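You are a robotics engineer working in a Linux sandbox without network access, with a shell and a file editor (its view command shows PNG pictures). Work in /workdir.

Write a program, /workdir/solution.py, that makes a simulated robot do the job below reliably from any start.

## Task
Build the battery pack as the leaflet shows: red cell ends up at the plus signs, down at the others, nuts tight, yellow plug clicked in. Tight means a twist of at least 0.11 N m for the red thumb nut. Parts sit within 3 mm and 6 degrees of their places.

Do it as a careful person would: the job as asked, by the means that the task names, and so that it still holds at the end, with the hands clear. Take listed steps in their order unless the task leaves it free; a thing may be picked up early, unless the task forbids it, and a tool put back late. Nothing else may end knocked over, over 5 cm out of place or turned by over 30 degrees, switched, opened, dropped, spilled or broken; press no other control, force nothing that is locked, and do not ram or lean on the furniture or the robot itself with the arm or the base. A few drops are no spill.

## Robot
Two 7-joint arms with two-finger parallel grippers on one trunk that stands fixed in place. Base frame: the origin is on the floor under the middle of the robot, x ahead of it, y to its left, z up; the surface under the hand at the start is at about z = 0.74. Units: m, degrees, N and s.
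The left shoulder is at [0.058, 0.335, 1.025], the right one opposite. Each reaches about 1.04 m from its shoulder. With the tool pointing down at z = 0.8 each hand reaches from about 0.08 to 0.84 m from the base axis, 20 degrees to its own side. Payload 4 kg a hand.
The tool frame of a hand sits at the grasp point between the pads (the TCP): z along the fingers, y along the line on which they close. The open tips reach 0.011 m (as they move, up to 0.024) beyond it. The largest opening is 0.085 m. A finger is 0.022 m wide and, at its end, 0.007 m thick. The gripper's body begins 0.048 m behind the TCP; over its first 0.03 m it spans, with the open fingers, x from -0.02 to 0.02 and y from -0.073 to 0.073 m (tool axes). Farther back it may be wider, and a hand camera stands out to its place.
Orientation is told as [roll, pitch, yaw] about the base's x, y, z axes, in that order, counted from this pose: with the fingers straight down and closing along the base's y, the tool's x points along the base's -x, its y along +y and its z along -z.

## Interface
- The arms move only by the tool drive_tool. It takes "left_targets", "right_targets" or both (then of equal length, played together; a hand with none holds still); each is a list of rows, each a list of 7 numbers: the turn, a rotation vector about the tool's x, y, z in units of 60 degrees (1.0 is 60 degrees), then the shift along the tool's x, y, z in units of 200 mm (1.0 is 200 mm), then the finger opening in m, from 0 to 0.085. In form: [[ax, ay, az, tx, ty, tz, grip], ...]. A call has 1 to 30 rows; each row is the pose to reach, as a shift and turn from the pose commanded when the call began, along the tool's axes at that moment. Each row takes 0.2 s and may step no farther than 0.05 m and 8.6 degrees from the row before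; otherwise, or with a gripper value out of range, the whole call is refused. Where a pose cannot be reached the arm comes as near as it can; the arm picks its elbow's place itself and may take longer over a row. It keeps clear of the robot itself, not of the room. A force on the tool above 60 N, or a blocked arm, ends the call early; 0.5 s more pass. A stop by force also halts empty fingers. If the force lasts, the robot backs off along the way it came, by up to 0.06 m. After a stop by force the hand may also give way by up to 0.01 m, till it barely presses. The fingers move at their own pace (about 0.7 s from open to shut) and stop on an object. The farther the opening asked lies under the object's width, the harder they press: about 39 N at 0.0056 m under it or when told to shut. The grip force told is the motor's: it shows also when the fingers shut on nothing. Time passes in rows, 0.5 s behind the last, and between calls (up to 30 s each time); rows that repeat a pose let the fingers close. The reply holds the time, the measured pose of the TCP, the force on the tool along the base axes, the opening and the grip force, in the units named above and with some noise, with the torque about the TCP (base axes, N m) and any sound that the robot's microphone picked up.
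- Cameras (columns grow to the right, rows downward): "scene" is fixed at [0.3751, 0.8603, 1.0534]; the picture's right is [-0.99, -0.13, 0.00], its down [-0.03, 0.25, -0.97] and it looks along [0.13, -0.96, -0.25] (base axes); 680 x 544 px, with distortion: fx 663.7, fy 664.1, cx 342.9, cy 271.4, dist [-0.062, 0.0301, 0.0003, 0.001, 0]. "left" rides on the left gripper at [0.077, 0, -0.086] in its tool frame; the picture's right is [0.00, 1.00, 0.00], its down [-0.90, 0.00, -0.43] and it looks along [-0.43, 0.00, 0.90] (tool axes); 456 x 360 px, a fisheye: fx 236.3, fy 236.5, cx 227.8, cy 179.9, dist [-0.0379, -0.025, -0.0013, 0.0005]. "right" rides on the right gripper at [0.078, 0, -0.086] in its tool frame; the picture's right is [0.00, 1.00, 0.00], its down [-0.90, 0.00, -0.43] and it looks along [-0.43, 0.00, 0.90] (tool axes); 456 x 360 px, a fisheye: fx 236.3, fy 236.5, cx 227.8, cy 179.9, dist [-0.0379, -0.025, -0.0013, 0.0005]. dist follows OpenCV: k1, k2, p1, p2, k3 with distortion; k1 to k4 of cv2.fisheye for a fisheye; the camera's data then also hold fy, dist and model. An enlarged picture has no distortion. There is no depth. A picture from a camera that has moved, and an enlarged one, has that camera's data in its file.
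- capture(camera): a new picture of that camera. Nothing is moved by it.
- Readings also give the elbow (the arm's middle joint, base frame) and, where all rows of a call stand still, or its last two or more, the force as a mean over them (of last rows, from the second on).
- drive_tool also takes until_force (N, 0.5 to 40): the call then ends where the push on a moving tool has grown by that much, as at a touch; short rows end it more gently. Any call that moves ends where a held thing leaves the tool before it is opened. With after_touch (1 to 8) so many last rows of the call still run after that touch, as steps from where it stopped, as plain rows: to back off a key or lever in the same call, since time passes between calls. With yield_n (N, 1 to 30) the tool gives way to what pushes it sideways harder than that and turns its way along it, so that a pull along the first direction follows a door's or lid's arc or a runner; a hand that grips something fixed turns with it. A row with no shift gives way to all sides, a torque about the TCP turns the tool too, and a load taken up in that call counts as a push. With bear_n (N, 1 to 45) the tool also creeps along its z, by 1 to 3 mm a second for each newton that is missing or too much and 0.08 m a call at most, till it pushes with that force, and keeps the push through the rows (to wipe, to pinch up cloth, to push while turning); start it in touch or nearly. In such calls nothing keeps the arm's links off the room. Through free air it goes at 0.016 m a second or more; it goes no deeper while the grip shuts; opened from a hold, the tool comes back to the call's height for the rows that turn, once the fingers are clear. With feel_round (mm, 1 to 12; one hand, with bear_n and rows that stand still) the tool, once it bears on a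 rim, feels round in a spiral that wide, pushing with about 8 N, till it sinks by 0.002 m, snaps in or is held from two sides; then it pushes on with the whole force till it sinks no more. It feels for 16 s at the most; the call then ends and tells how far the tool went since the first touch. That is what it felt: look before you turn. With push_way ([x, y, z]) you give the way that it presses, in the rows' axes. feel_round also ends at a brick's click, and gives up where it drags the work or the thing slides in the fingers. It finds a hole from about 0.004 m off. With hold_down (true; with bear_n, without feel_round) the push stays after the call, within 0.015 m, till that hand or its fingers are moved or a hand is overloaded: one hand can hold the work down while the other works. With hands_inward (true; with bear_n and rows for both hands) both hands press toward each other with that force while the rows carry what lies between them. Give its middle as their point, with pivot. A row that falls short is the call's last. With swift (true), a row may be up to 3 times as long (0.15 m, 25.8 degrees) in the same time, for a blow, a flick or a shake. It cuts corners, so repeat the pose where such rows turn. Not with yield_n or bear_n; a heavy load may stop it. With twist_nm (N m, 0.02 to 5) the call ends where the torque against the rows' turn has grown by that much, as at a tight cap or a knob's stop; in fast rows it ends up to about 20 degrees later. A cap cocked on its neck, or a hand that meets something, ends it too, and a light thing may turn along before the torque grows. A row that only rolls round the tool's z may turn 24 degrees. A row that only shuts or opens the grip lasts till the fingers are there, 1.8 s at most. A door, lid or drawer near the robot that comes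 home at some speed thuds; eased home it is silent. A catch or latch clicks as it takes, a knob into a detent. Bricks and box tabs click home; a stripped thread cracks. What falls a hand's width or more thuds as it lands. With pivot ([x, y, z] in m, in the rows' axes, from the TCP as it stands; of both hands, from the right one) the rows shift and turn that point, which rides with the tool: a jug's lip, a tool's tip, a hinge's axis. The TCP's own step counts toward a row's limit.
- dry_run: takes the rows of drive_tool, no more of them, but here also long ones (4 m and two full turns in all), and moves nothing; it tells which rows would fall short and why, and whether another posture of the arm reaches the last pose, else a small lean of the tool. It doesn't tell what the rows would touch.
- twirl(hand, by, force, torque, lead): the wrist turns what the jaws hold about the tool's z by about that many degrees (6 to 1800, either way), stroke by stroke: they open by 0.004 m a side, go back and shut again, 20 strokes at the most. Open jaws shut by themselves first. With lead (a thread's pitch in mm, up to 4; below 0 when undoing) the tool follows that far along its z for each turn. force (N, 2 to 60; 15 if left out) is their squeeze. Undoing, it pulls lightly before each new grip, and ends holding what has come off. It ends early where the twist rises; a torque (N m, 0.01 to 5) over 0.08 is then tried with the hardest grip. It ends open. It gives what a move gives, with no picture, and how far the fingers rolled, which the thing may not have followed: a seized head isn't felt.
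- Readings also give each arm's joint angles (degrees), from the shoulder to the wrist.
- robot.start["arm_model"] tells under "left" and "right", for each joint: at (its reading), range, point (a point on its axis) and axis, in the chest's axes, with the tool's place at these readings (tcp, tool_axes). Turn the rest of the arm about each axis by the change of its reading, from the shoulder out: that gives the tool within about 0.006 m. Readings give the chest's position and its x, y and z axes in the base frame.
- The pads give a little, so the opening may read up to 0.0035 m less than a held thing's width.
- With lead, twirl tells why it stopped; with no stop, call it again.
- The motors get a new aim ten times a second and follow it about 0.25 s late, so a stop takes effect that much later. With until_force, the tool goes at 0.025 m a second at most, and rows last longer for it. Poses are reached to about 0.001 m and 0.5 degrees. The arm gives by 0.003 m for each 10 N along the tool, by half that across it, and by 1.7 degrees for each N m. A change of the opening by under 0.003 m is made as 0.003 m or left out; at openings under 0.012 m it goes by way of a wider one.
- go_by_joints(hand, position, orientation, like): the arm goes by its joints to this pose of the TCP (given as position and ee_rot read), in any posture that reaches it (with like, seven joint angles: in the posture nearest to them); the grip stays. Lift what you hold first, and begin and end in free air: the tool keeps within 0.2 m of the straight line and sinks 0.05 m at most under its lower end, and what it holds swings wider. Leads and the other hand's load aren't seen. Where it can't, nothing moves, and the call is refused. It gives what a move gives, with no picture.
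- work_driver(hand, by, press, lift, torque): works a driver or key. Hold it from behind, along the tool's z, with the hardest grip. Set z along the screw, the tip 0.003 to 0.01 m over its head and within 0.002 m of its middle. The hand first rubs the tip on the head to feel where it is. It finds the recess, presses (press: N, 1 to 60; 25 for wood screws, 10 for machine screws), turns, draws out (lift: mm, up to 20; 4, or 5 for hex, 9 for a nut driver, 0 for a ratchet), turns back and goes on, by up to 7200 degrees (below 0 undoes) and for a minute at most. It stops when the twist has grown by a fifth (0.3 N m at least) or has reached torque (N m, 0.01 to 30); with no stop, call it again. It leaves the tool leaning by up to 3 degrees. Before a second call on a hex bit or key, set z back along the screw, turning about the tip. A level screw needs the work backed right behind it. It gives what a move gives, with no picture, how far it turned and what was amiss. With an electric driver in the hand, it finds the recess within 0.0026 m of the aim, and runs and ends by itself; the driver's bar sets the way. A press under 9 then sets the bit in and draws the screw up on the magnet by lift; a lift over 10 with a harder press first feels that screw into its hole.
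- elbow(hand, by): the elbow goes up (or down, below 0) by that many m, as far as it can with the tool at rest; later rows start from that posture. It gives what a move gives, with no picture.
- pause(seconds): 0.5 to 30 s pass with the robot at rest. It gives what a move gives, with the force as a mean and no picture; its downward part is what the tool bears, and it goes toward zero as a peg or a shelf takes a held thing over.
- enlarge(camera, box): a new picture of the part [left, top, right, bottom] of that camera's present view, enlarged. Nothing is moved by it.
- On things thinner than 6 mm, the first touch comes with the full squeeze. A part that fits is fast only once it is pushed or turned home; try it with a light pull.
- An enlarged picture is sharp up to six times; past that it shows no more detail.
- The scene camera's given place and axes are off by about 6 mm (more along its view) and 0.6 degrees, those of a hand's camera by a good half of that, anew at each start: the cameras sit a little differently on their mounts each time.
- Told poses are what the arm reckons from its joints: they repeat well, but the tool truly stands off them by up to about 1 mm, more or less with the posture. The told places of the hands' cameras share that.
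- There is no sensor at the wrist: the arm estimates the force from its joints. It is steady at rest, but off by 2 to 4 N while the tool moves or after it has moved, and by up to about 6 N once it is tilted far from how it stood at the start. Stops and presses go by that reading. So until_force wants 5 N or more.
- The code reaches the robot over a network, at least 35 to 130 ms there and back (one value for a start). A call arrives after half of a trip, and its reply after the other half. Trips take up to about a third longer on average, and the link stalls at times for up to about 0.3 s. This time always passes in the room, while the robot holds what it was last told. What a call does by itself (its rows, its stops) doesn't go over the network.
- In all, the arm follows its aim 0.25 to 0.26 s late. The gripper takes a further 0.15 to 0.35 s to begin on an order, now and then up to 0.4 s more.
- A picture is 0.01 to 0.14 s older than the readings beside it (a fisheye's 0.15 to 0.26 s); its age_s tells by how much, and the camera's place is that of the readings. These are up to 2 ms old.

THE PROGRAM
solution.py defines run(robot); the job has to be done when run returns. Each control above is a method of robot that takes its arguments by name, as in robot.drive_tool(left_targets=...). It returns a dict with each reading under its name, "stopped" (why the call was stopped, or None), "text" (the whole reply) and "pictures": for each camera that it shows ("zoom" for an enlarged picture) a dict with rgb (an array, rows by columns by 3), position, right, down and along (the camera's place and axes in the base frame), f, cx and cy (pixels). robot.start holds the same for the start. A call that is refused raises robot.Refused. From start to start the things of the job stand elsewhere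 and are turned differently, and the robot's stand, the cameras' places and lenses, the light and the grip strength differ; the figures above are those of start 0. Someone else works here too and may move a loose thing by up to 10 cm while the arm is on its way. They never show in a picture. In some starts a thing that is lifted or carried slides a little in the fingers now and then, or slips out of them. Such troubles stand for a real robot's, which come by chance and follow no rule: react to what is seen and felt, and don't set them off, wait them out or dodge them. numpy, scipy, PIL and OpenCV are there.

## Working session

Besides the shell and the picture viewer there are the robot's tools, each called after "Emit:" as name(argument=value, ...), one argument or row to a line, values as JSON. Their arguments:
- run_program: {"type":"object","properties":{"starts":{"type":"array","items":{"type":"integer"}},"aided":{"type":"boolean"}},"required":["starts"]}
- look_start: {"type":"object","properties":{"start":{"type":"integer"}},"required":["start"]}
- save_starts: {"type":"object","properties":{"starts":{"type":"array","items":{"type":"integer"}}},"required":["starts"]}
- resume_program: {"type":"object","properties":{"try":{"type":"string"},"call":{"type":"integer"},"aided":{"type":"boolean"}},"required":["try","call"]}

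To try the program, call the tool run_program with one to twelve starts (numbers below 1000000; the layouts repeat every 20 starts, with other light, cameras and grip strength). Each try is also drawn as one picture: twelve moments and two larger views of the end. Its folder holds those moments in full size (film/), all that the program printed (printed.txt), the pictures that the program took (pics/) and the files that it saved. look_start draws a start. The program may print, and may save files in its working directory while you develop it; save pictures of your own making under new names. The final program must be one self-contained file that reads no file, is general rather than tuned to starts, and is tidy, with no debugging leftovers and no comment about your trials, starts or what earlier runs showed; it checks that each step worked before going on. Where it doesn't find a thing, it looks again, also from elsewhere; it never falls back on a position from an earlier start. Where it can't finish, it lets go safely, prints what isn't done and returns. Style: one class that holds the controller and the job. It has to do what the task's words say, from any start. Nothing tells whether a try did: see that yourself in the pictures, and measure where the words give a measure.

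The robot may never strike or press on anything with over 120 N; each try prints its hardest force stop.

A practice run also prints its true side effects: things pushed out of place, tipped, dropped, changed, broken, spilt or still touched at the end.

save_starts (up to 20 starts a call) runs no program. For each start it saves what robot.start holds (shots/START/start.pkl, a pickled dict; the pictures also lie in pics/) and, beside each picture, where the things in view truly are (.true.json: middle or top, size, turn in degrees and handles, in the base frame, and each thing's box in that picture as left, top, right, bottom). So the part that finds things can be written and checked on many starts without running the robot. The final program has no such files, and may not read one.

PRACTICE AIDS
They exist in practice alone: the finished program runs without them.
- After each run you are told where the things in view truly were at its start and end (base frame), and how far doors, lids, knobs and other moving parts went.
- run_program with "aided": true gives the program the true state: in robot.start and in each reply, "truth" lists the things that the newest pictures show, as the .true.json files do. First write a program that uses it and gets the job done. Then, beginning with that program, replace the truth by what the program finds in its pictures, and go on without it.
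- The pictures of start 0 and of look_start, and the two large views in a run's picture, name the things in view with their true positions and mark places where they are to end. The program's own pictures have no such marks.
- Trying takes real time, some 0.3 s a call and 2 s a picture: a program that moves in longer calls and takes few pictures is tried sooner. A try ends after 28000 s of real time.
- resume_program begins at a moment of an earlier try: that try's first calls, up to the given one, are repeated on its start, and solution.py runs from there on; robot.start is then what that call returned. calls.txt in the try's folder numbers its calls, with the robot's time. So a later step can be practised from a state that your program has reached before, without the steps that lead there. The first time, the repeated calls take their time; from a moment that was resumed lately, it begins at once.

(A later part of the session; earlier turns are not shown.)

```bash
cd /workdir && sed -n 1,460p dev/p2_job.py
```

```text
class PackBuilder:
    """Drives the two arms and builds the pack. A step that doesn't work raises RuntimeError."""

    def __init__(self, robot):
        self.robot, self.readings = robot, robot.start
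        self.opening = dict.fromkeys(SIDES, WIDEST)
        self.aim = {hand: self.tool(hand) for hand in SIDES}
        self.held = dict.fromkeys(SIDES)
        self.cameras = {hand: SimpleNamespace(lens=robot.start["pictures"][hand], correction=np.eye(4), gains=1,
                                              mount=inverse(self.tool(hand)) @ told_pose(robot.start["pictures"][hand]))
                        for hand in SIDES}
        self.holder = pose((0.55, 0, BENCH_HEIGHT), turn(-90 * Z))
        self.leaflet = np.zeros((0, 3))
        self.pack = HOLDER_POINTS
        self.plus, self.fitted, self.bumps, self.misses = [], [], [], []
        self.spilled, self.wound = set(), set(SIDES)
        self.located = self.over_seat = self.entered = self.snapped = False
        self.variation = 0

    # Moving the arms.

    def call(self, control, **arguments):
        reply = getattr(self.robot, control)(**arguments)
        self.readings = {**self.readings, **reply}
        self.snapped |= any(row.startswith("heard") and ("snap" in row or "click" in row)
                            for row in reply["text"].splitlines())
        return reply

    def tool(self, hand):
        axes = Rotation.from_euler("xyz", self.readings[hand + "_ee_rot"], degrees=True).as_matrix()
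        return pose(self.readings[hand + "_position"], axes @ DOWN)

    def height(self, frame):
        return (frame[2, 3] - self.holder[2, 3]) / MM

    def drive(self, hand, path, pressing=False, **options):
        """Runs the tool through the poses and tells whether it was stopped at a touch.

        Rows count from the commanded pose, which is reckoned along as the aim. The readings correct
        that reckoning in free air, but not while the tool may be pressing on something.
        """
        for first in range(0, len(path), 30):
            targets = path[first:first + 30]
            steps = [inverse(self.aim[hand]) @ target for target in targets]
            rows = [np.r_[rotation_of(step[:3, :3]) / 60, step[:3, 3] / 0.2, self.opening[hand] * MM].tolist()
                    for step in steps]
            reply = self.call("drive_tool", **{hand + "_targets": rows}, **options)
            stopped, limited, tool = reply["stopped"], "out of reach" in reply["text"], self.tool(hand)
            distance, angle = gap(targets[-1], tool)
            trust = 1 if stopped or limited else 0 if pressing else 1 if distance > 1.5 or angle > 0.9 else 0.25
            self.aim[hand] = between(targets[-1], tool, trust)
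            if stopped and "held thing" in stopped:
                self.call("pause", seconds=0.5)
            fell_short = limited and (distance > 10 or angle > 5)
            if fell_short or self.readings[hand + "_joint angles"][5] < 0:
                self.wound.add(hand)
            self.check_hold(hand)
            if fell_short:
                raise RuntimeError(f"the {hand} arm is at its limit")
            if stopped and not options:
                raise RuntimeError(f"the {hand} arm was {stopped}")
            if stopped:
                return True
        return False

    def move(self, hand, target, step=25, rest=0, **options):
        return self.drive(hand, line(self.aim[hand], target, step) + [target] * rest, **options)

    def bear(self, hand, force, rows=15, **options):
        """Pushes straight down. The push stays on afterwards."""
        self.drive(hand, [self.aim[hand]] * rows, bear_n=force, push_way=(-self.aim[hand][2, :3]).tolist(), **options)
        self.aim[hand] = raised(self.tool(hand), -GIVE * self.readings[hand + "_contact_force"][2])

    def lift(self, hand, millimetres, rest=0):
        """Goes straight up from where the tool is, however hard it was pressing."""
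        tool = self.tool(hand)
        target = within_reach(hand, raised(tool, millimetres), FULL_REACH)
        self.drive(hand, [tool] + line(tool, target, 10) + [target] * rest)
        if gap(self.tool(hand), target)[0] > 4:
            self.move(hand, target, rest=rest)

    def settle(self, hand, target):
        for allowed in (0.8, 0.8, 2):
            self.move(hand, target, rest=1)
            distance, angle = gap(self.tool(hand), target)
            if distance < allowed and angle < allowed / 2:
                return
        raise RuntimeError(f"the {hand} hand doesn't reach its place")

    def route(self, hand, target, level):
        """A path to a target on which hand and part cross the bench at a level or above it.

        Large moves and turns are made well in front of the leaflet, and in the lane if a part is held.
        """
        def aloft(tool):
            low = (apply(tool, bulk)[:, 2].min() - self.holder[2, 3]) / MM
            return within_reach(hand, raised(tool, max(level - low, 0)), FULL_REACH)

        def withdrawn(tool):
            across = (inverse(self.holder) @ tool)[1, 3]
            depth = across - PARTS[held.kind].lane * MM if held else max(across, tool[0, 3] - 0.56, 0)
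            return pose(tool[:3, 3] - depth * self.holder[:3, 1], tool[:3, :3])

        held, here, bulk = self.held[hand], self.aim[hand], hand_corners(self.opening[hand])
        step = 22 if held else 40
        if held:
            bulk = np.vstack([bulk, apply(inverse(held.grasp), block(*PARTS[held.kind].extent))])
        if gap(here, self.aim[OTHER[hand]])[0] < 95:
            here = here @ placed(z=-60)
        roll = SIDES[hand] * self.readings[hand + "_joint angles"][6]
        winding = (twist_and_swing(target, middle_twist(hand, target))[0]
                   - twist_and_swing(here, middle_twist(hand, here) - roll)[0])
        out, back = [aloft(here)], [aloft(target)]
        if abs(winding) > 20 or np.linalg.norm((target - here)[:2, 3]) > 70 * MM:
            out, back = out + [withdrawn(out[0])], [withdrawn(back[0])] + back
        stops, points = out + back, [self.aim[hand], here, out[0]]
        for start, end in zip(stops, stops[1:]):
            points += map(aloft, line(start, end, step, winding if start is out[-1] else 0, 7.4))
        legs = [(start, end) for start, end in zip(points, points[1:] + [target]) if max(gap(start, end)) > 0.1]
        return [tool for start, end in legs for tool in line(start, end, step + 6)]

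    def travel(self, hand, target):
        """Goes over everything on the bench. A part is carried gently, and no higher than it has to be."""
        def free(tool):
            return min(clearance(fixtures, tool, held.width),
                       distances(fixtures, tool @ inverse(held.grasp), PARTS[held.kind].extent).min()) > 7

        held, start, fixtures = self.held[hand], self.aim[hand], self.fixtures()
        for level in LEVELS if held else LEVELS[-1:]:
            path = self.route(hand, target, level)
            if held and all(free(tool) for tool, following in zip([start] + path, path)
                            if np.linalg.norm((following - start)[:2, 3]) > MM):
                break
        self.drive(hand, path + [target] * 3)

    def park(self, hand):
        place = PARKING * [1, SIDES[hand], 1]
        if np.linalg.norm(self.tool(hand)[:3, 3] - place) > 20 * MM:
            self.travel(hand, pose(place, tool_axes(PARKED_TWIST * SIDES[hand])))

    def unwind(self):
        """Parks each arm whose joints may be wound up, and gives it a posture that leaves them room."""
        while self.wound:
            hand = min(self.wound)
            self.attempt(self.park, hand)
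            self.wound.remove(hand)
            with suppress(self.robot.Refused):
                self.call("go_by_joints", hand=hand, position=(PARKING * [1, SIDES[hand], 1]).tolist(),
                          orientation=[0, 0, PARKED_TWIST * SIDES[hand]], like=PARKED_JOINTS)
                self.aim[hand] = self.tool(hand)

    def make_room_for(self, hand):
        self.park(OTHER[hand])

    def set_fingers(self, hand, opening):
        self.opening[hand] = opening
        self.drive(hand, [self.aim[hand]], pressing=True)

    def take_hold(self, kind, choice):
        hand = choice.hand
        self.set_fingers(hand, 0)
        if not -4 < self.readings[hand + "_opening"] / MM - choice.width < 2.5:
            self.misses.append(choice.grasp)
            self.set_fingers(hand, choice.width + PLAY)
            self.move(hand, self.aim[hand] @ placed(z=-40))
            raise RuntimeError(f"the {hand} hand missed the {kind}")
        self.held[hand] = SimpleNamespace(kind=kind, width=choice.width, grasp=choice.grasp, troubles=0)

    def check_hold(self, hand):
        held = self.held[hand]
        if held and self.readings[hand + "_opening"] / MM < held.width - 6:
            self.held[hand] = None
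            self.spilled.add(held.kind)
            raise RuntimeError(f"the {held.kind} slipped out of the {hand} hand")

    def let_go(self, hand):
        width, self.held[hand] = self.held[hand].width, None
        self.set_fingers(hand, width + PLAY)

    def held_part(self, hand):
        return self.tool(hand) @ inverse(self.held[hand].grasp)

    # Choosing poses.

    def fixtures(self):
        return np.vstack([apply(self.holder, self.pack), self.leaflet, *self.bumps])

    def strain(self, hand, tool, opening, obstacles):
        """How awkward a tool pose is; infinite where it is out of reach or the hand would hit something."""
        reach = stretch(hand, tool)
        if not LEAST_REACH < reach <= FULL_REACH or wrist_bend(hand, tool) > 108:
            return np.inf
        room = clearance(obstacles, tool, opening)
        middle = middle_twist(hand, tool)
        twist = twist_and_swing(tool, middle)[0]
        return (np.inf if room < -1 else 4 * max(6 - room, 0) + max(reach - EASY_REACH, 0) / MM
                + 0.1 * max(abs(twist - middle) - 100, 0) + 2 * max(abs(twist - middle) - 150, 0))

    def best_grasp(self, hand, options, part, obstacles, later=None):
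        """The easiest of the grasps of a part, or None. later(grasp, width) is the cost of what follows.

        A grasp that has missed is less welcome.
        """
        best, least = None, np.inf
        for grasp, width, cost in sorted(options, key=lambda option: option[2]):
            if cost < least:
                cost += self.strain(hand, part @ grasp, width + PLAY, obstacles)
                cost += 40 * sum(max(gap(grasp, miss)) < 5 for miss in self.misses)
            if cost < least and later:
                cost += later(grasp, width)
            if cost < least:
                best, least = SimpleNamespace(hand=hand, grasp=grasp, width=width, cost=cost), cost
        return best

    def placing(self, hand, kind, seat, grasp, width):
        """The cost of setting a part on its seat with a grasp, and the easier way round to do it."""
        options, fixtures = [], self.fixtures()
        for yaw in (0, 180):
            option = turned_about(seat, seat[:3, 3], yaw * Z)
            tools = [raised(self.holder @ option @ grasp, above) for above in (0, PARTS[kind].stroke + 4)]
            options.append((sum(self.strain(hand, tool, width + PLAY, fixtures) for tool in tools), option))
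        return min(options, key=lambda option: option[0])

    def vantage(self, hand, point, twist, height, slant=STEEP):
        """A free tool pose, as near the twist as can be, whose camera looks down on a point."""
        best, fixtures = (np.inf, None), self.fixtures()
        for shift, extra in product((0, 60 * Y, -60 * Y, -70 * X, 120 * Y, -120 * Y), (0, 45, -45, 90, -90, 180)):
            axes = tool_axes(twist + extra)
            eye = point + MM * (height * (Z + slant * axes[:, 0]) + shift)
            tool = within_reach(hand, pose(eye - axes @ self.cameras[hand].mount[:3, 3], axes), about=point)
            cost = 0.1 * (abs(extra) + np.linalg.norm(shift))
            if cost < best[0]:
                best = min(best, (cost + self.strain(hand, tool, WIDEST + 20, fixtures), tool), key=lambda o: o[0])
        if best[1] is None:
            raise RuntimeError(f"the {hand} camera can't be brought over its aim")
        return best[1]

    # Seeing.

    def view(self, hand, picture):
        camera = self.cameras[hand]
        smooth = cv2.GaussianBlur((picture["rgb"] * camera.gains).astype(np.float32), (0, 0), 0.7)
        view = {**picture, "pose": told_pose(picture) @ camera.correction, "smooth": smooth}
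        hands = [(self.tool(side), self.readings[side + "_opening"] / MM) for side in SIDES]
        return {**view, "fingers": finger_mask(view, hands)}

    def capture(self, hand):
        return self.view(hand, self.call("capture", camera=hand)["pictures"][hand])

    def zoom(self, hand, points, margin=10):
        """An enlarged picture of the points."""
        camera = self.cameras[hand]
        pixels = project({**camera.lens, "pose": self.tool(hand) @ camera.mount @ camera.correction}, points)
        size = np.array(camera.lens["rgb"].shape[1::-1])
        low, high = np.clip(pixels.min(0), 0, size), np.clip(pixels.max(0), 0, size)
        half = int(np.clip((high - low).max() / 2 + margin, 38, size.min() / 2))
        middle = np.clip((low + high) / 2, half, size - half).astype(int)
        box = np.r_[middle - half, middle + half].tolist()
        return self.view(hand, self.call("enlarge", camera=hand, box=box)["pictures"]["zoom"])

    def close_ups(self, hand, kind, part):
        """Enlarged pictures of a part: one, or one for each half of a long part."""
        (start, end), width, heights = PARTS[kind].extent
        spans = [(start, 0), (0, end)] if end - start > 100 else [(start, end)]
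        return [self.zoom(hand, apply(part, block(span, width, heights))) for span in spans]

    def plan_view(self, view, height, hidden_by=()):
        """A wide picture laid on a level over the bench, and where it shows that level."""
        level = raised(self.holder, height)
        pixels = project(view, apply(level, PLAN))
        seen = ((pixels[..., 1] > 1) & (pixels[..., 1] < FINGER_ROW)
                & (np.linalg.norm(pixels - [view["cx"], view["cy"]], axis=2) < IMAGE_RADIUS)).astype(np.uint8)
        eye = apply(inverse(level), view["pose"][:3, 3])
        for points in hidden_by:
            points = apply(inverse(level), points)
            points = points[points[:, 2] < 0.9 * eye[2]]
            shadow = eye + (points - eye) * (eye[2] / (eye[2] - points[:, 2:]))
            corners = np.round((shadow - PLAN[0, 0])[:, :2] / MM / PLAN_STEP).astype(np.int32)
            cv2.fillConvexPoly(seen, cv2.convexHull(corners), 0)
        return sample(view["smooth"], pixels), seen > 0

    def bench_view(self, view, height, hidden_by=None):
        """A plan view without the leaflet, and without the pack or the given pieces of it."""
        pieces = [self.pack[self.pack[:, 2] > 7 * MM]] if hidden_by is None else hidden_by
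        rgb, seen = self.plan_view(view, height, [self.leaflet] + [apply(self.holder, piece) for piece in pieces])
        return rgb, ~grown(~seen, 3)

    def spot(self, view, kind):
        """Rough poses of what may be loose parts of a kind in a wide picture.

        One that has fallen may lie on the pack, and show larger or smaller than usual.
        """
        spec, hidden_by, leeway = PARTS[kind], None, (1, 1)
        if kind in self.spilled and kind != "frame":
            hidden_by = [apply(seat, block(*spec.extent)) for name, seat in self.fitted if name == kind]
            hidden_by, leeway = hidden_by + [SOCKET_SHAPE[0][0]], (0.2, 3)
        rgb, seen = self.bench_view(view, spec.seen_at, hidden_by)
        if kind == "frame":
            place, score = match_frame(rgb, seen)
            return [self.holder @ place] if score > 0.1 else []
        guesses, red = [], (likeness(rgb, "red") > 0.5) & seen
        for points, own in blobs((likeness(rgb, spec.colour) > 0.5) & seen):
            area, middle, yaw = len(points) * PLAN_STEP ** 2, points.mean(0), long_way(points)
            if leeway[0] * spec.area[0] < area < leeway[1] * spec.area[1]:
                red_end = PLAN[red & grown(own, 9)][:, :2] / MM
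                if kind == "cell" and len(red_end):
                    yaw = np.degrees(np.arctan2(*(red_end.mean(0) - middle)[::-1]))
                guesses.append(placed(*middle, spec.lies_at, yaw) @ placed(x=-spec.middle))
        return [self.holder @ guess for guess in sorted(guesses, key=lambda guess: np.linalg.norm(guess[:2, 3]))]

    def clutter(self, view, kind=None, part=None):
        """Points on the tops of the coloured things in a wide picture, apart from one part."""
        rgb, seen = self.bench_view(view, 11)
        found = [self.fixtures()]
        for colour, top in CLUTTER_HEIGHTS.items():
            for points, _ in blobs((likeness(rgb, colour) > 0.5) & seen):
                points = apply(self.holder, MM * np.c_[points, np.full(len(points), top)])
                if part is not None and (colour != "wood" or len(points) * PLAN_STEP ** 2 < 700):
                    points = points[beside(points, kind, part) > 6]
                found.append(points[::2])
        return np.vstack(found)

    def fit_loose(self, views, kind, guess, doubts=(0,), level=False):
        """The pose near a guess of a part that lies still, and the share of its outline that fits."""
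        spec = PARTS[kind]
        slack = LEVEL_SLACK if level else (6, 6, spec.rise, 3, 3, 3)
        starts = (guess @ placed(spec.middle, yaw=doubt) @ placed(x - spec.middle, y, 0, yaw)
                  for (x, y, yaw), doubt in product(NUDGES, doubts))
        best = best_fit(views, spec.shape, starts, slack)
        for shift in spec.repeats:
            best = max(best, fit(views, spec.shape, best[0] @ placed(shift), slack), key=lambda result: result[1])
        return best

    def fit_fallen(self, views, kind, guess):
        """Like fit_loose, for a part that may lie any way up and on top of other things.

        Each view gives a start. One outline doesn't tell which way a part leans, so either way is tried.
        """
        spec, best = PARTS[kind], (guess, 0)
        centre = apply(guess, spec.centre)
        sight = views[0]["pose"][:3, 3] - centre
        places = [centre + MM * (1.6 * np.array([x, y, 0]) + rise * sight / sight[2])
                  for (x, y, yaw), rise in product(NUDGES, (0, 25, 55)) if not yaw]
        for view, stance in product(views, (np.zeros(3), *spec.stances)):
            yaws = range(0, 360, 45) if kind in ("nut", "plug") else (0, 180)
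            starts = (pose(place, guess[:3, :3] @ turn(yaw * Z) @ turn(stance)) @ pose(-spec.centre)
                      for place, yaw in product(places, yaws))
            start, _ = best_fit([view], spec.shape, starts, (6, 6, 10, 3, 3, 3), reaches=(30, 20, 12, 6, 4, 3))
            lean = np.degrees(np.cross(start[:3, :3] @ turn(-stance) @ Z, Z))
            for share in (0, 1, 2):
                result = fit(views, spec.shape, turned_about(start, apply(start, spec.centre), share * lean), [6] * 6)
                best = max(best, result, key=lambda result: result[1])
        part, quality = best
        if spec.face is not None and abs(tilt(kind, part) - 90) > 45:
            flipped = turned_about(part, apply(part, spec.centre), 180 * part[:3, 0])
            flipped, _ = fit(views, spec.shape, flipped, (6, 6, 6, 1, 1, 1))
            upright, inverted = sorted((part, flipped), key=lambda part: tilt(kind, part))
            part = upright if shows_face(views, kind, upright) else inverted
        lying = at_rest(kind, part, self.holder[2, 3])
        if abs(apply(lying, spec.centre) - apply(part, spec.centre))[2] < 3.5 * MM and gap(lying, part)[1] < 25:
            part, _ = fit(views, spec.shape, lying, LEVEL_SLACK)
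        return part, quality

    def measure_held(self, hand):
        """Finds how the held part sits in the fingers; it may have slid or swung between them."""
        held, tool = self.held[hand], self.tool(hand)
        expected, pads = self.held_part(hand), apply(tool, 15 * MM * Z)
        starts = (raised(turned_about(expected, pads, swing * tool[:3, 1]), -slide)
                  for swing, slide in product((0, 12, -12, 30, -30), (0, 4, 8, -4, 13)))
        part, quality = best_fit(self.close_ups(hand, held.kind, expected), PARTS[held.kind].shape, starts,
                                 (3, 1, 3, 0.7, 5, 0.7), tool[:3, :3])
        if quality < PARTS[held.kind].least_fit:
            raise RuntimeError(f"the {held.kind} can't be made out in the {hand} hand")
        held.grasp = inverse(part) @ tool
        return part

    # Getting to know the bench.

    def balance_colours(self, hand):
        """Makes the bench round the holder a plain grey, and returns the picture that this was judged by."""
        view = self.capture(hand)
        rgb, seen = self.plan_view(view, 0)
        near = (np.abs(PLAN[..., 0]) < 300 * MM) & (np.abs(PLAN[..., 1]) < 120 * MM)
        self.cameras[hand].gains *= BENCH_BRIGHTNESS / np.median(rgb[seen & near], axis=0)
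        return self.view(hand, view)

    def find_holder(self):
        self.make_room_for("right")
        for x, y, lean in ((0.46, -0.03, 15), (0.52, -0.2, 20), (0.46, 0.14, 20), (0.38, -0.03, 0)):
            self.travel("right", pose((x, y, 1.03), tool_axes(0, -lean)))
            rgb, seen = self.plan_view(self.capture("right"), 12)
            place, score = match_holder(rgb, seen & (apply(self.holder, PLAN)[..., 0] < 0.84))
            if score > HOLDER_SCORE:
                self.holder = self.holder @ place
                return
        raise RuntimeError("the holder wasn't found")

    def study_front(self):
        """Reads the signs and finds the leaflet. Tells for each pocket whether it has a plus sign."""
        for side, back, height in ((0, 55, 240), (50, 70, 270), (-50, 40, 220)):
            place = apply(self.holder, MM * np.array([side, -back, height]))
            self.travel("right", within_reach("right", pose(place, tool_axes(heading(self.holder) + 90, -27))))
            view = self.balance_colours("right")
            rgb, seen = self.plan_view(view, 12)
            place, score = match_holder(rgb, seen & (np.linalg.norm(PLAN, axis=2) < 180 * MM))
            if score < HOLDER_SCORE:
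                continue
            self.holder = self.holder @ place
            leaflet = self.find_leaflet(view)
            face = self.zoom("right", apply(self.holder, block((-85, 85), (-18, -18), (5, 25))))
            signs = [project(face, apply(self.holder, block((x - 7, x + 7), (-18, -18), (5, 25), 1))) for x in POCKETS]
            plus = [likeness(sample(face["smooth"], sign[None]), "red").mean() > 0.08 for sign in signs]
            if leaflet is not None and sum(plus) == 3:
                self.leaflet = apply(leaflet, LEAFLET_POINTS)
                return plus
        raise RuntimeError("the signs or the leaflet weren't made out")

    def find_leaflet(self, view):
        """The middle of the leaflet's foot, from its two large blue drawings, or None."""
        def patches(height):
            rgb, seen = self.plan_view(view, height)
            return [points.mean(0) for points, _ in blobs((likeness(rgb, "blue") > 0.5) & seen)
                    if len(points) * PLAN_STEP ** 2 > 1200]

        best, drawn = (330, None), (LEAFLET_DRAWINGS[1] - LEAFLET_DRAWINGS[0])[:2]
        for left, right in product(*map(patches, LEAFLET_DRAWINGS[:, 2])):
            yaw = np.degrees(np.arctan2(*(right - left)[::-1]) - np.arctan2(*drawn[::-1]))
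            foot = placed(*(left + right) / 2, 0, yaw) @ placed(*-LEAFLET_DRAWINGS.mean(0)[:2])
            distance, angle = gap(foot, placed(y=LEAFLET_DISTANCE))
            oddness = distance + 6 * angle + 6 * abs(np.linalg.norm(right - left) - np.linalg.norm(drawn))
            if oddness < best[0]:
                best = oddness, self.holder @ foot
        return best[1]

    def contacts(self, view, leeway):
        """The contacts that are in plain sight: their places on the holder and their pixels.

        All show about equally far from where they are expected, and by leeway millimetres at most.
        Those that are partly hidden help to tell which is which.
        """
        warmth, patches, matches = view["smooth"][..., 0] - view["smooth"][..., 2], [], []
        count, labels = cv2.connectedComponents((likeness(view["smooth"], "copper") > 0.5).astype(np.uint8))
        for patch in (labels == label for label in range(1, count) if np.sum(labels == label) > 100):
            rows, columns = np.nonzero(cv2.dilate(patch.astype(np.uint8), np.ones((7, 7))))
            weights = np.clip((warmth[rows, columns] / np.median(warmth[patch]) - 0.15) / 0.7, 0, 1)
            patches.append((np.average(np.c_[columns, rows], 0, weights), weights.sum()))
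        for x, (pixel, size) in product(POCKETS, patches):
            rim = ring(x, CONTACT_HEIGHT, CONTACT_RADIUS)
            sight = (inverse(self.holder) @ view["pose"])[:3, 3] - rim.mean(0)
            expected = project(view, apply(self.holder, rim)).astype(np.float32)
            area = cv2.contourArea(expected)
            miss = (pixel - expected.mean(0)) * CONTACT_RADIUS / np.sqrt(area / np.pi)
            if size < 3 * area and np.linalg.norm(miss) < leeway:
                plain = 0.8 < size / area < 1.15 and sight[2] > 0.89 * np.linalg.norm(sight)
                matches.append(SimpleNamespace(miss=miss, place=rim.mean(0), pixel=pixel, plain=plain))
        groups = ([match for match in matches if np.linalg.norm(match.miss - miss) < 8]
                  for miss in sorted((match.miss for match in matches), key=np.linalg.norm))
        return [(match.place, match.pixel) for match in max(groups, key=len, default=[]) if match.plain]
```

```bash
cd /workdir && sed -n 461,700p dev/p2_job.py
```

```text
    def calibrate(self, hand):
        """Finds the camera's true place on the hand, and the holder's on the bench, from views all round it."""
        def errors(change):
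            correction, place = pose(MM * change[:3], turn(change[3:6])), holder @ placed(*change[6:])
            misses = [(project({**view, "pose": told_pose(view) @ correction}, apply(place, point)) - pixel)
                      / view["f"] * 800 for view, point, pixel in sightings]
            return np.r_[np.ravel(misses), change[:3] / 4, change[3:6] / 0.4, (place[2, 3] - BENCH_HEIGHT) / MM / 2]

        self.make_room_for(hand)
        holder, sightings, change = self.holder, [], np.zeros(10)
        camera = self.cameras[hand]
        for twist, along, across, height, lean in CALIBRATION_VIEWS:
            point = apply(self.holder, MM * np.array([along, across, CONTACT_HEIGHT]))
            tool = self.vantage(hand, point, heading(self.holder) + 90 + twist * SIDES[hand], height)
            self.travel(hand, turned_about(tool, point, -lean * Y) if tool[2, 2] < -0.99 else tool)
            if not sightings:
                self.balance_colours(hand)
            leeway = 12 if change.any() else 28
            view = self.zoom(hand, apply(self.holder, block((-72, 72), (-8, 8), (10, 10))), leeway)
            sightings += [(view, point, pixel) for point, pixel in self.contacts(view, leeway)]
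            if len(sightings) > 3:
                change = least_squares(errors, change, loss="soft_l1").x
                camera.correction = pose(MM * change[:3], turn(change[3:6]))
                self.holder = holder @ placed(*change[6:])
        if len(sightings) < 16 or np.median(np.abs(errors(change))) > 1.5:
            raise RuntimeError(f"the {hand} camera couldn't be calibrated")

    def locate(self, hand, features):
        """Measures anew where the holder is, by its studs or its socket. It can shift a little in its nest."""
        self.make_room_for(hand)
        for aside in (-38, -45, -55) if self.held[hand] else (0, -20, -35):
            views = []
            for cloud, _, _ in features:
                top = apply(self.holder, [cloud[:, 0].mean(), aside * MM, max(cloud[:, 2].max(), 70 * MM)])
                self.travel(hand, self.vantage(hand, top, 90 * SIDES[hand], 170, slant=0))
                views.append(self.zoom(hand, apply(self.holder, cloud)))
            slack = (2, 2, 0.01, 0.01, 0.01, 1 if len(features) > 1 else 0.01)
            holder, quality = fit(views, features, self.holder, slack, reaches=(20, 12, 6, 4, 3))
            if quality > FAIR_FIT:
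                self.holder, self.located = holder, True
                return
        raise RuntimeError("the holder couldn't be measured")

    # Fetching parts.

    def search(self, kind):
        """Looks round the bench and yields each loose part of a kind, with the things round it.

        After a fall it begins at the holder, where the part would be in the way.
        """
        tried = []
        for hand in sorted(SIDES, key=lambda hand: hand != PARTS[kind].side):
            for x, y in sorted(SURVEY_SPOTS[hand], key=lambda spot: kind in self.spilled and abs(spot[0])):
                point = apply(self.holder, MM * np.array([x + 45 * self.variation, y - 30 * abs(self.variation), 0]))
                self.make_room_for(hand)
                self.travel(hand, self.vantage(hand, point, 90 * SIDES[hand], 370))
                for guess in self.spot(self.capture(hand), kind):
                    if all(gap(guess, other)[0] > 15 for other in tried):
                        tried.append(guess)
                        found = self.examine(hand, kind, guess)
                        if found:
                            yield found

    def examine(self, hand, kind, guess):
        """Measures a part from close above, if need be from two places. It may have been moved since it was spotted.

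        A small one that has fallen is first looked at aslant, because a cell on end hardly shows from above.
        """
        def look(slant):
            twist = 90 * SIDES[hand] + 20 * self.variation
            self.travel(hand, self.vantage(hand, guess[:3, 3], twist, 290 if spec.long else 210, slant))
            return self.capture(hand)

        spec, quality = PARTS[kind], 0
        fallen = kind in self.spilled and not spec.long
        self.opening[hand] = WIDEST
        for _ in range(2):
            wide = look(ASLANT if fallen else STEEP)
            part = min(self.spot(wide, kind), key=lambda part: gap(part, guess)[0], default=None)
            if part is None or gap(part, guess)[0] > 130:
                return None
            moved, guess = gap(part, guess)[0] > 25, part
            if not moved:
                break
        corners = apply(guess, block(*spec.extent))
        if not fallen:
            views = [self.zoom(hand, corners)]
            part, quality = self.fit_loose(views, kind, guess, spec.doubts)
        if quality < GOOD_FIT or not shows_face(views, kind, part):
            views = [self.zoom(hand, corners, 35)]
            other = look(STEEP if fallen else ASLANT)
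            wide = other if fallen else wide
            part, quality = self.fit_fallen(views + [self.zoom(hand, corners, 45)], kind, guess)
        centre = apply(inverse(self.holder) @ part, spec.centre)
        if quality < spec.least_fit or np.linalg.norm(self.pack - centre, axis=1).min() < 4 * MM:
            return None
        return SimpleNamespace(kind=kind, part=levelled(kind, part), obstacles=self.clutter(wide, kind, part))

    def pick(self, found, choice):
        """Takes a part up, after a last look from just above it unless the pack is in the way of that."""
        hand, kind, upright = choice.hand, found.kind, tilt(found.kind, found.part) <= SLIGHT_TILT
        self.make_room_for(hand)
        self.opening[hand] = choice.width + PLAY
        self.travel(hand, within_reach(hand, raised(found.part @ choice.grasp, 50), FULL_REACH))
        part, quality = self.fit_loose(self.close_ups(hand, kind, found.part), kind, found.part, level=not upright)
        if quality < PARTS[kind].least_fit or gap(part, found.part)[0] > 6:
            if beside(apply(self.holder, self.pack), kind, found.part).min() > 20:
                raise RuntimeError(f"the {kind} is no longer where it was")
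            part = found.part
        self.close_on(kind, levelled(kind, part) if upright else part, choice)
        self.lift(hand, 25)

    def close_on(self, kind, part, choice):
        """Comes down over a part and grips it. What the fingers meet on the way is kept clear of from then on."""
        hand, target = choice.hand, part @ choice.grasp
        over = within_reach(hand, raised(target, 20), FULL_REACH + 2 * MM)
        if not self.move(hand, over, step=5, until_force=10):
            self.settle(hand, over)
            self.move(hand, target, step=4, until_force=10)
        if gap(self.tool(hand), target)[0] > 3:
            outside, tip = self.opening[hand] / 2 + 4, fingertip(self.opening[hand])
            self.bumps.append(apply(self.tool(hand), block((-7, 7), (-outside, outside), (tip, tip))))
            raise RuntimeError(f"the {hand} hand met something on its way to the {kind}")
        self.take_hold(kind, choice)

    def fetch(self, hand, kind, later=None, stance=np.eye(4)):
        """Takes up a part in its grip for assembly, after righting it or moving it to a better spot if need be."""
        def direct(part, obstacles):
            grips = GRIPS[kind][:1] if tilt(kind, part) <= SLIGHT_TILT else []
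            return self.best_grasp(hand, grasps(grips, stance), part, obstacles, later)

        for _ in range(5):
            self.unwind()
            for found in self.search(kind):
                choice = direct(found.part, found.obstacles)
                if choice:
                    return self.pick(found, choice)
                if self.relay(found, direct):
                    break
            else:
                break
        self.bumps = []
        raise RuntimeError(f"no {kind} was found that can be picked up")

    def relay(self, found, direct):
        """Moves a part to a free spot in front of the holder, as far upright as it can be turned on the way."""
        def awry(grasp, width):
            return righted(kind, grasp, width)[0]

        def later(spot, obstacles):
            next_choice = direct(levelled(kind, spot), obstacles)
            return next_choice.cost if next_choice else np.inf

        kind, part = found.kind, found.part
        options = list(chain(pinches(kind, part), grasps(GRIPS[kind] if tilt(kind, part) <= SLIGHT_TILT else [])))
        choices = [self.best_grasp(hand, options, part, found.obstacles, awry) for hand in SIDES]
        choice = min(filter(None, choices), key=lambda choice: choice.cost, default=None)
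        spot = self.free_spot(choice.hand, kind, choice, later, part) if choice else None
        if spot is None:
            return False
        self.pick(found, choice)
        self.put_down(choice.hand, spot)
        return True

    def free_spot(self, hand, kind, hold, later=None, part=None):
        """Where in front of the holder a part can be put down with a hold, or None.

        later(spot, obstacles) is the cost of what follows if it is upright there, and part is where
        it lies now. If it isn't upright yet, the hand is left room to lean along the lane.
        """
        self.make_room_for(hand)
        self.travel(hand, self.vantage(hand, apply(self.holder, (0, LANE * MM, 0)), 0, 330))
        view = self.capture(hand)
        rgb, seen = self.bench_view(view, 5)
        unsafe = apply(raised(self.holder, 10), PLAN[::3, ::3][(~seen | (rgb.mean(2) < 70))[::3, ::3]])
        obstacles, rest = self.clutter(view, kind, part), righted(kind, hold.grasp, hold.width)[1]
        best, blocked, upright = (np.inf, None), np.vstack([obstacles, unsafe]), tilt(kind, rest) <= SLIGHT_TILT
        for x, y in sorted(FREE_SPOTS, key=lambda spot: np.hypot(*spot)):
            for yaw in (0, 180, 90, 270) if upright else (0, 180):
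                spot = self.holder @ placed(x, y, 0, yaw) @ rest
                if beside(blocked, kind, spot).min() > 20:
                    cost = self.strain(hand, spot @ hold.grasp, hold.width + PLAY, obstacles)
                    if later and upright and cost < best[0]:
                        cost += later(spot, obstacles)
                    if cost < best[0]:
                        best = cost, spot
            if best[0] < 12:
                break
        return best[1]

    def put_down(self, hand, spot):
        held = self.held[hand]
        self.travel(hand, within_reach(hand, raised(spot @ held.grasp, 25), FULL_REACH))
        self.move(hand, spot @ held.grasp, step=3, rest=1, pressing=True, until_force=12)
        self.let_go(hand)
        self.spilled.add(held.kind)
        self.lift(hand, 40)

    def set_aside(self, hand):
        held = self.held[hand]
        spot = self.free_spot(hand, held.kind, held)
        if spot is None:
            raise RuntimeError(f"there is no room to put the {held.kind} down")
        self.put_down(hand, spot)

    def fetch_upright(self, kind, seat):
        """The left hand picks a part up and offers it to the right, which takes the end that is to be on top."""
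        def later(grasp, width):
            return self.placing("right", kind, seat, grasp, width)[0]

        stance = REVERSED if seat[2, 0] < 0 else np.eye(4)
        options = list(grasps([TAKING_GRIPS[kind]], stance @ inverse(UPRIGHT)))
        obstacles, offers = np.vstack([self.fixtures(), apply(self.holder, LOOSE_THINGS)]), []
        for height in (65, 80, 100, 135):
            meeting = self.holder @ placed(0, LANE, height) @ pose(axes=turn(-45 * Y)) @ stance
            taking = self.best_grasp("right", options, meeting, obstacles, later)
            offers += [(taking.cost + 0.3 * height, meeting, taking)] if taking else []
        if not offers:
            raise RuntimeError(f"the {kind}'s place is out of reach")
        _, meeting, taking = min(offers, key=lambda offer: offer[0])
        if not self.held["left"]:
            self.fetch("left", kind, stance=stance)
        self.park("right")
        self.travel("left", meeting @ self.held["left"].grasp)
        part = self.measure_held("left")
        self.opening["right"] = taking.width + 18
        self.travel("right", part @ taking.grasp @ placed(z=-70))
        self.move("right", part @ taking.grasp @ placed(z=-35), rest=3)
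        starts = (raised(part, rise) for rise in (0, 3, -3, -7))
        part, quality = best_fit(self.close_ups("right", kind, part), PARTS[kind].shape, starts, (2, 2, 2, 2, 2, 2))
        self.check_hold("left")
        if quality < PARTS[kind].least_fit:
            raise RuntimeError(f"the right hand doesn't see the offered {kind}")
        target = part @ taking.grasp
        self.settle("right", target @ placed(z=-22))
        if self.move("right", target, step=4, until_force=10):
            raise RuntimeError(f"the right hand met something on its way to the offered {kind}")
        self.check_hold("left")
        self.take_hold(kind, taking)
```

```bash
cd /workdir && sed -n 701,938p dev/p2_job.py
```

```text
        self.let_go("left")
        self.park("left")

    # Assembling.

    def fitter(self, kind, seat):
        """The hand that sets a part. A nut is turned by the left hand where that reaches it well."""
        top = self.holder @ seat @ next(grasps(GRIPS["nut"]))[0]
        by_left = kind == "nut" and stretch("left", top) < max(stretch("right", top), EASY_REACH)
        return "left" if by_left else "right"

    def line_up(self, hand, kind, seat):
        """Measures the held part in front of its seat, and brings it to just above the seat's rim."""
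        held, spec = self.held[hand], PARTS[kind]
        if kind == "nut":
            goal = raised(self.holder @ seat, spec.thread)
            goal = turned_about(goal, goal[:3, 3], (120 * SIDES[hand] - twist_and_swing(goal @ held.grasp, 0)[0]) * Z)
            goal = within_reach(hand, goal @ held.grasp, FULL_REACH, goal[:3, 3]) @ inverse(held.grasp)
        else:
            goal = self.holder @ self.placing(hand, kind, seat, held.grasp, held.width)[1]
        hovering = raised(goal, spec.stroke + 14)
        in_lane, close_by = (pose(y * MM * self.holder[:3, 1]) @ hovering for y in (spec.lane, -42))
        self.make_room_for(hand)
        if kind not in TAKING_GRIPS:
            carried = raised(in_lane, LEVELS[0] - self.height(in_lane))
            self.travel(hand, within_reach(hand, carried @ held.grasp, FULL_REACH))
        self.travel(hand, within_reach(hand, in_lane @ held.grasp, FULL_REACH))
        self.measure_held(hand)
        target = goal @ held.grasp
        if clearance(self.fixtures(), target, held.width + PLAY) < -4:
            raise RuntimeError(f"the {kind} sits askew in the {hand} hand")
        self.over_seat, self.located = True, False
        self.move(hand, close_by @ held.grasp, step=15)
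        over = within_reach(hand, hovering @ held.grasp, FULL_REACH)
        path = line(self.aim[hand], over, 5) + line(over, raised(target, spec.dip + 9), 5)
        if self.drive(hand, path, until_force=12):
            raise RuntimeError(f"something is in the way of the {kind}")
        self.settle(hand, raised(target, spec.dip + 7))
        return goal

    def shortfall(self, hand, goal):
        """By how many millimetres the held part is above a goal, at its higher end."""
        corners = block(*PARTS[self.held[hand].kind].extent)
        return (apply(self.held_part(hand), corners) - apply(goal, corners))[:, 2].max() / MM

    def enter(self, hand, goal):
        """Dips the held part past the rim of its seat, too lightly to jam it, till it finds the way in.

        As a last resort the hand feels round with it, unless it is long enough to be cocked by that.
        """
        held, spec = self.held[hand], PARTS[self.held[hand].kind]
        self.snapped = False
        for x, y in DIPS:
            high, low = (placed(x, y, spec.dip + above) @ goal @ held.grasp for above in (7, 0))
            self.drive(hand, [high] * 3 + line(high, low, 1.5) + [low] * 2, pressing=True)
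            if self.shortfall(hand, goal) < spec.dip + spec.lag:
                return placed(x / 2, y / 2) @ goal
        if not spec.long:
            self.bear(hand, 10, rows=2, feel_round=3)
        if self.shortfall(hand, goal) > spec.dip + spec.lag:
            self.lift(hand, spec.stroke - spec.dip + 10)
            raise RuntimeError(f"the {held.kind} doesn't find its way into its seat")
        return pose(np.r_[self.held_part(hand)[:2, 3], goal[2, 3]], goal[:3, :3])

    def push_home(self, hand, goal):
        """Lowers the held part to its goal, and pushes where it sticks. The plug has to click."""
        held = self.held[hand]
        self.entered = True
        self.move(hand, raised(goal @ held.grasp, -3), step=3, pressing=True, until_force=10)
        for force in PARTS[held.kind].pushes:
            if self.shortfall(hand, goal) > 2.8 or (held.kind == "plug" and not self.snapped):
                self.bear(hand, force)

    def tighten(self, hand):
        """Takes the nut anew by its middle if it has shifted in the fingers, and screws it down."""
        nut, tool = self.held_part(hand), self.tool(hand)
        centred = nut[:3, 3] + next(grasps(GRIPS["nut"]))[0][2, 3] * Z
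        centred = within_reach(hand, pose(centred, tool_axes(twist_and_swing(tool, 0)[0])), FULL_REACH, nut[:3, 3])
        distance, angle = gap(tool, centred)
        if distance > 1.5 or angle > 2:
            self.let_go(hand)
            self.settle(hand, centred)
        self.held[hand] = None
        for _ in range(5):
            stopped = self.call("twirl", hand=hand, by=1800, lead=THREAD_PITCH, torque=TIGHTENING_TORQUE)["stopped"]
            tight = "torque asked for" in (stopped or "")
            if tight:
                break
        self.aim[hand] = self.tool(hand)
        self.set_fingers(hand, 30)
        if not tight:
            raise RuntimeError("the nut doesn't get tight")

    def find_at_seat(self, views, kind, seat):
        """The pose of a part in or over its seat, and whether it sits right; None if no such part shows.

        Sideways there is more leeway, because the holder can shift a little in its nest.
        """
        spec, goal = PARTS[kind], self.holder @ seat
        starts = (raised(goal, above) for above in np.arange(0, spec.stroke + spec.thread + 3, 4))
        part, quality = best_fit(views, spec.shows, starts, (1, 1, 3, 1.5, 1.5, 2), reaches=(16, 8, 4, 3))
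        if quality < (GOOD_FIT if kind in ("frame", "nut") else FAIR_FIT) or part[2, 3] < goal[2, 3] - 4 * MM:
            return None, False
        points = np.vstack([points for points, _, facing in spec.shows if facing is None or goal[2, :3] @ facing > 0])
        return part, np.all(np.abs(apply(part, points) - apply(goal, points)) < MM * np.array([5, 5, 3.2]))

    def look_over_seat(self, hand, kind, seat):
        """Like find_at_seat, with views from above and from the front."""
        views, above = [], apply(self.holder, [seat[0, 3], 0, max(seat[2, 3], 60 * MM)])
        self.make_room_for(hand)
        for twist, slant in ((90, STEEP), (0, 0.4)):
            self.travel(hand, self.vantage(hand, above, twist * SIDES[hand], 180, slant))
            views += self.close_ups(hand, kind, self.holder @ seat)
        return self.find_at_seat(views, kind, seat)

    def retake(self, hand, kind, seat):
        """Grips a part that was left at its seat, if there is one. Gives its goal if it is past the rim.

        Otherwise it is lifted off. A part that has been pushed in is never pulled, lest the pack come along.
        """
        spec, (part, _) = PARTS[kind], self.look_over_seat(hand, kind, seat)
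        if part is None:
            return None
        goal = raised(self.holder @ seat, spec.thread)
        rise = self.height(part) - self.height(goal)
        standing = pose(part[:3, 3], goal[:3, :3])
        grip, stance = (TAKING_GRIPS[kind], inverse(pose(axes=seat[:3, :3]))) if kind in TAKING_GRIPS else (
            GRIPS[kind][0], np.eye(4))
        choice = self.best_grasp(hand, grasps([grip], stance), standing, self.fixtures())
        if choice is None:
            raise RuntimeError(f"the {kind} can't be gripped where it is")
        self.opening[hand] = choice.width + PLAY
        self.travel(hand, within_reach(hand, raised(standing @ choice.grasp, 45), FULL_REACH))
        self.close_on(kind, standing, choice)
        if self.entered or rise < spec.dip + spec.lag:
            return raised(standing, -max(rise, 0))
        self.lift(hand, spec.stroke + 10)
        return None

    def install(self, kind, seat):
        """Brings a part to its seat, fastens it and looks whether it sits right."""
        hand, goal = self.fitter(kind, seat), None
        if self.over_seat and not self.held[hand]:
            goal = self.retake(hand, kind, seat)
        if goal is None:
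            self.over_seat = self.entered = False
            if not self.located:
                own_features = {"plug": SOCKET_SHAPE, "nut": [STUD_SHAPE[int(seat[0, 3] > 0)]]}
                self.locate(hand, own_features.get(kind, STUD_SHAPE))
            if not self.held[hand] and kind in TAKING_GRIPS:
                self.fetch_upright(kind, seat)
            elif not self.held[hand] and kind == "nut":
                self.fetch(hand, kind)
            elif not self.held[hand]:
                self.fetch(hand, kind, lambda grasp, width: self.placing(hand, kind, seat, grasp, width)[0])
            goal = self.enter(hand, self.line_up(hand, kind, seat))
        self.push_home(hand, goal)
        if kind == "nut":
            self.tighten(hand)
        else:
            self.let_go(hand)
        self.lift(hand, 45, rest=3)
        views = self.close_ups(hand, kind, self.holder @ seat)
        if not (self.find_at_seat(views, kind, seat)[1] or self.look_over_seat(hand, kind, seat)[1]):
            raise RuntimeError(f"the {kind} isn't seen in its seat")

    def recover(self, giving_up=False):
        """After a mishap: a hold that has failed twice is given up, so that the part is taken anew."""
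        if all(self.held.values()):
            self.let_go("left")
        for hand, held in self.held.items():
            if held and self.entered:
                self.let_go(hand)
        self.unwind()
        for hand, held in self.held.items():
            if held:
                held.troubles += 1
                if held.troubles > 1 or giving_up:
                    self.over_seat = False
                    self.set_aside(hand)

    def attempt(self, action, *arguments):
        """Runs an action and tells whether it worked."""
        try:
            action(*arguments)
        except (RuntimeError, self.robot.Refused) as trouble:
            print(f"Trouble: {trouble}.")
            return False
        return True

    def complete(self, kind, seat):
        self.over_seat, self.entered, self.bumps, self.misses = False, False, [], []
        for variation in VARIATIONS:
            self.variation = variation
            if self.attempt(self.install, kind, seat):
                self.fitted.append((kind, seat))
                self.pack = np.vstack([self.pack, apply(seat, block(*PARTS[kind].extent, 6))])
                return True
            self.attempt(self.recover)
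        return False

    def prepare(self):
        """Finds the holder, reads its signs and calibrates the cameras."""
        self.unwind()
        self.find_holder()
        self.plus = self.study_front()
        self.calibrate("right")
        holder = self.holder
        self.calibrate("left")
        self.holder = holder
        self.locate("right", STUD_SHAPE)

    def steps(self):
        """The leaflet's steps: each part with its seat in the holder's frame."""
        red_up, red_down = placed(z=CONTACT_HEIGHT + 21) @ UPRIGHT, placed(z=CONTACT_HEIGHT + 21.8) @ UPRIGHT @ REVERSED
        return ([("cell", placed(x) @ red_up) for x, plus in zip(POCKETS, self.plus) if plus]
                + [("cell", placed(x) @ red_down) for x, plus in zip(POCKETS, self.plus) if not plus]
                + [("frame", placed(z=FRAME_SEAT))]
                + [("link", placed(x, 0, LINK_SEAT)) for x in POCKETS.reshape(3, 2).mean(1)]
                + [("cover", placed(z=COVER_SEAT))]
                + [("nut", placed(x, 0, NUT_SEAT)) for x in STUDS]
                + [("plug", placed(SOCKET, 0, SOCKET_TOP) @ UPRIGHT)])

    def build(self):
        if self.attempt(self.prepare) or self.attempt(self.prepare):
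            steps = self.steps()
            while steps and self.complete(*steps[0]):
                del steps[0]
            print("Not fitted: " + ", ".join(kind for kind, _ in steps) + "." if steps else "The pack is built.")
        else:
            print("Nothing is fitted: the holder couldn't be measured.")
        self.attempt(self.recover, True)
        for hand in SIDES:
            self.attempt(self.park, hand)


def run(robot):
    PackBuilder(robot).build()
```

```bash
cd /workdir && cat dev/tail.py | head -80; grep -n "Trouble\|slipped" runs/021_start815/log.txt | cut -c1-160; cat runs/021_start815/printed.txt | head -30
```

```text
# ---- DEV ----
import pickle, os, sys, time, traceback
np.set_printoptions(precision=2, suppress=True, linewidth=200)
LOG = open('log.txt', 'w', buffering=1)
def log(*a): print(*a, file=LOG)
def fmt(T): return '[%s | %s]' % (' '.join('%.2f' % v for v in T[:3, 3] / MM), ' '.join('%.1f' % v for v in rotation_of(T[:3, :3])))
DEV = None
_fit = fit
def fit(views, shape, start, slack, axes=np.eye(3), reaches=(24, 16, 8, 4, 3)):
    r = _fit(views, shape, start, slack, axes, reaches)
    who = sys._getframe(1).f_code.co_name
    if who != 'best_fit': note(who, views, shape, start, slack, axes, reaches, r, 1)
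    return r
def note(who, views, shape, start, slack, axes, reaches, r, count):
    name = next((k for k, p in PARTS.items() if any(shape[0] is piece for piece in p.shape + p.shows)), 'feat')
    log('   fit', who, name, [v['n'] for v in views], 'x%d q %.2f' % (count, r[1]), fmt(r[0]), 'd', fmt(inverse(start) @ r[0]))
    DEV.fits.append((who, name, [v['n'] for v in views], shape, start, slack, axes, reaches, r))
_best_fit = best_fit
def best_fit(views, shape, starts, slack, axes=np.eye(3), reaches=(24, 16, 8, 4, 3)):
    used = []
    def each():
        for s in starts: used.append(s); yield s
    r = _best_fit(views, shape, each(), slack, axes, reaches)
    f = sys._getframe(1); who = f.f_code.co_name
    if who == 'fit_loose': who = f.f_back.f_code.co_name
    note(who, views, shape, used[0], slack, axes, reaches, r, len(used))
    return r
_print = print
def print(*a, **k):
    if 'file' in k: return _print(*a, **k)
    _print(*a, **k); _print('PRINT', *a, file=LOG)
class Dev(PackBuilder):
    def __init__(s, robot):
        global DEV; DEV = s
        s.n = 0; s.fits = []; s.views = {}; s.states = {}
        super().__init__(robot)
    def call(s, control, **a):
        s.n += 1; r = super().call(control, **a)
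        odd = [l for l in r['text'].split('\n') if l and not l.startswith(('left_', 'right_', 'chest', 't:')) and 'allow a turn' not in l]
        if control not in ('capture', 'enlarge'):
            h = a.get('hand') or ('left' if 'left_targets' in a else 'right')
            f = sys._getframe(1); names = []
            while f and f.f_code.co_name not in ('build', 'run', 'install', 'attempt'): names.append(f.f_code.co_name); f = f.f_back
            if f is None or True: log('%d t%.0f' % (s.n, r['t']), '<'.join(n for n in dict.fromkeys(names) if n not in ('call', 'drive', 'move', '<lambda>', 'make_room_for', 'prepare'))[:34], h[0], len(a.get(h + '_targets', [])), (np.array(r[h + '_position']) * 1000).round(1), r[h + '_ee_rot'], 'F', r[h + '_contact_force'], 'T', r[h + '_torque'], 'o%.1f' % (r[h + '_opening'] * 1000), 'J(%s)' % ' '.join('%.0f' % v for v in r[h + '_joint angles']), [o[:400] for o in odd] or '')
        return r
    def view(s, hand, picture):
        v = super().view(hand, picture); v['n'] = s.n
        s.views[s.n] = {**{k: x for k, x in v.items() if k not in ('smooth', 'rgb', 'fingers')}, 'hand': hand, 'hands': [(s.tool(h), s.readings[h + '_opening'] / MM) for h in SIDES], 'gains': np.array(s.cameras[hand].gains), 'tool': s.tool(hand), 'holder': s.holder, 'leaflet': s.leaflet, 'pack': s.pack}
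        return v
    def settle(s, hand, target):
        try: super().settle(hand, target)
        finally: log('   settled %.2f mm %.2f deg' % gap(s.tool(hand), target))
    def calibrate(s, hand):
        try: super().calibrate(hand)
        finally: log('CAL', hand, fmt(s.cameras[hand].correction), 'holder', fmt(s.holder), s.cameras[hand].gains)
    def pick(s, found, choice):
        log('PICK', found.kind, fmt(found.part), choice.hand, 'cost %.1f' % choice.cost, fmt(choice.grasp @ pose(axes=DOWN))); super().pick(found, choice)
    def spot(s, view, kind):
        r = super().spot(view, kind); log('   spot', kind, view['n'], [fmt(g) for g in r]); return r
    def measure_held(s, hand, *a, **k):
        r = super().measure_held(hand, *a, **k); log('   held', fmt(pose(axes=DOWN) @ inverse(s.held[hand].grasp))); return r
    def shortfall(s, hand, goal):
        r = super().shortfall(hand, goal); e = apply(inverse(s.holder), [s.held_part(hand)[:3, 3], goal[:3, 3]]) / MM
        if sys._getframe(1).f_code.co_name == 'enter': log('   dip', s.held[hand].kind, 'lag %.2f' % (r - PARTS[s.held[hand].kind].dip), 'off %.2f %.2f' % tuple((e[0] - e[1])[:2]))
        return r
    def push_home(s, hand, goal):
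        try: super().push_home(hand, goal)
        finally:
            if s.held[hand]: log('   short %.2f' % (s.height(s.held_part(hand)) - s.height(goal)), 'snapped', s.snapped)
    def find_at_seat(s, *a):
        r = super().find_at_seat(*a); log('   seated', r[1]); return r
    def complete(s, kind, seat):
        s.states[s.n] = pickle.dumps(dict(aim=s.aim, opening=s.opening, held=s.held, holder=s.holder, leaflet=s.leaflet, pack=s.pack, plus=s.plus, cams={h: (c.correction, c.gains, c.mount, {k: (v if k != 'rgb' else v.shape) for k, v in c.lens.items()}) for h, c in s.cameras.items()}, index=next(i for i, (k, q) in enumerate(PackBuilder.steps(s)) if k == kind and np.allclose(q, seat))))
        log('=== STEP', kind, fmt(seat), 'after call', s.n, 't %.0f cpu %.0f' % (s.readings['t'], time.process_time())); return super().complete(kind, seat)
    def prepare(s):
        s.first = 0
        if not RESUME: return super().prepare()
        st = pickle.loads(RESUME[1]); s.n = RESUME[0]; s.first = st['index']; s.plus = st.get('plus', [True, False] * 3); s.wound = set()
410:PRINT Trouble: the link slipped out of the right hand.
677:PRINT Trouble: the plug slipped out of the right hand.
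721:PRINT Trouble: the left hand missed the plug.
762:PRINT Trouble: the left hand missed the plug.
805:PRINT Trouble: the left hand missed the plug.
858:PRINT Trouble: the left hand missed the plug.
2117:PRINT Trouble: no plug was found that can be picked up.
2158:PRINT Trouble: the left hand met something on its way to the plug.
2198:PRINT Trouble: the left hand met something on its way to the plug.
2237:PRINT Trouble: the left hand met something on its way to the plug.
2279:PRINT Trouble: the plug slipped out of the left hand.
Trouble: the link slipped out of the right hand.
Trouble: the plug slipped out of the right hand.
Trouble: the left hand missed the plug.
Trouble: the left hand missed the plug.
Trouble: the left hand missed the plug.
Trouble: the left hand missed the plug.
Trouble: no plug was found that can be picked up.
Trouble: the left hand met something on its way to the plug.
Trouble: the left hand met something on its way to the plug.
Trouble: the left hand met something on its way to the plug.
Trouble: the plug slipped out of the left hand.
Not fitted: plug.
```

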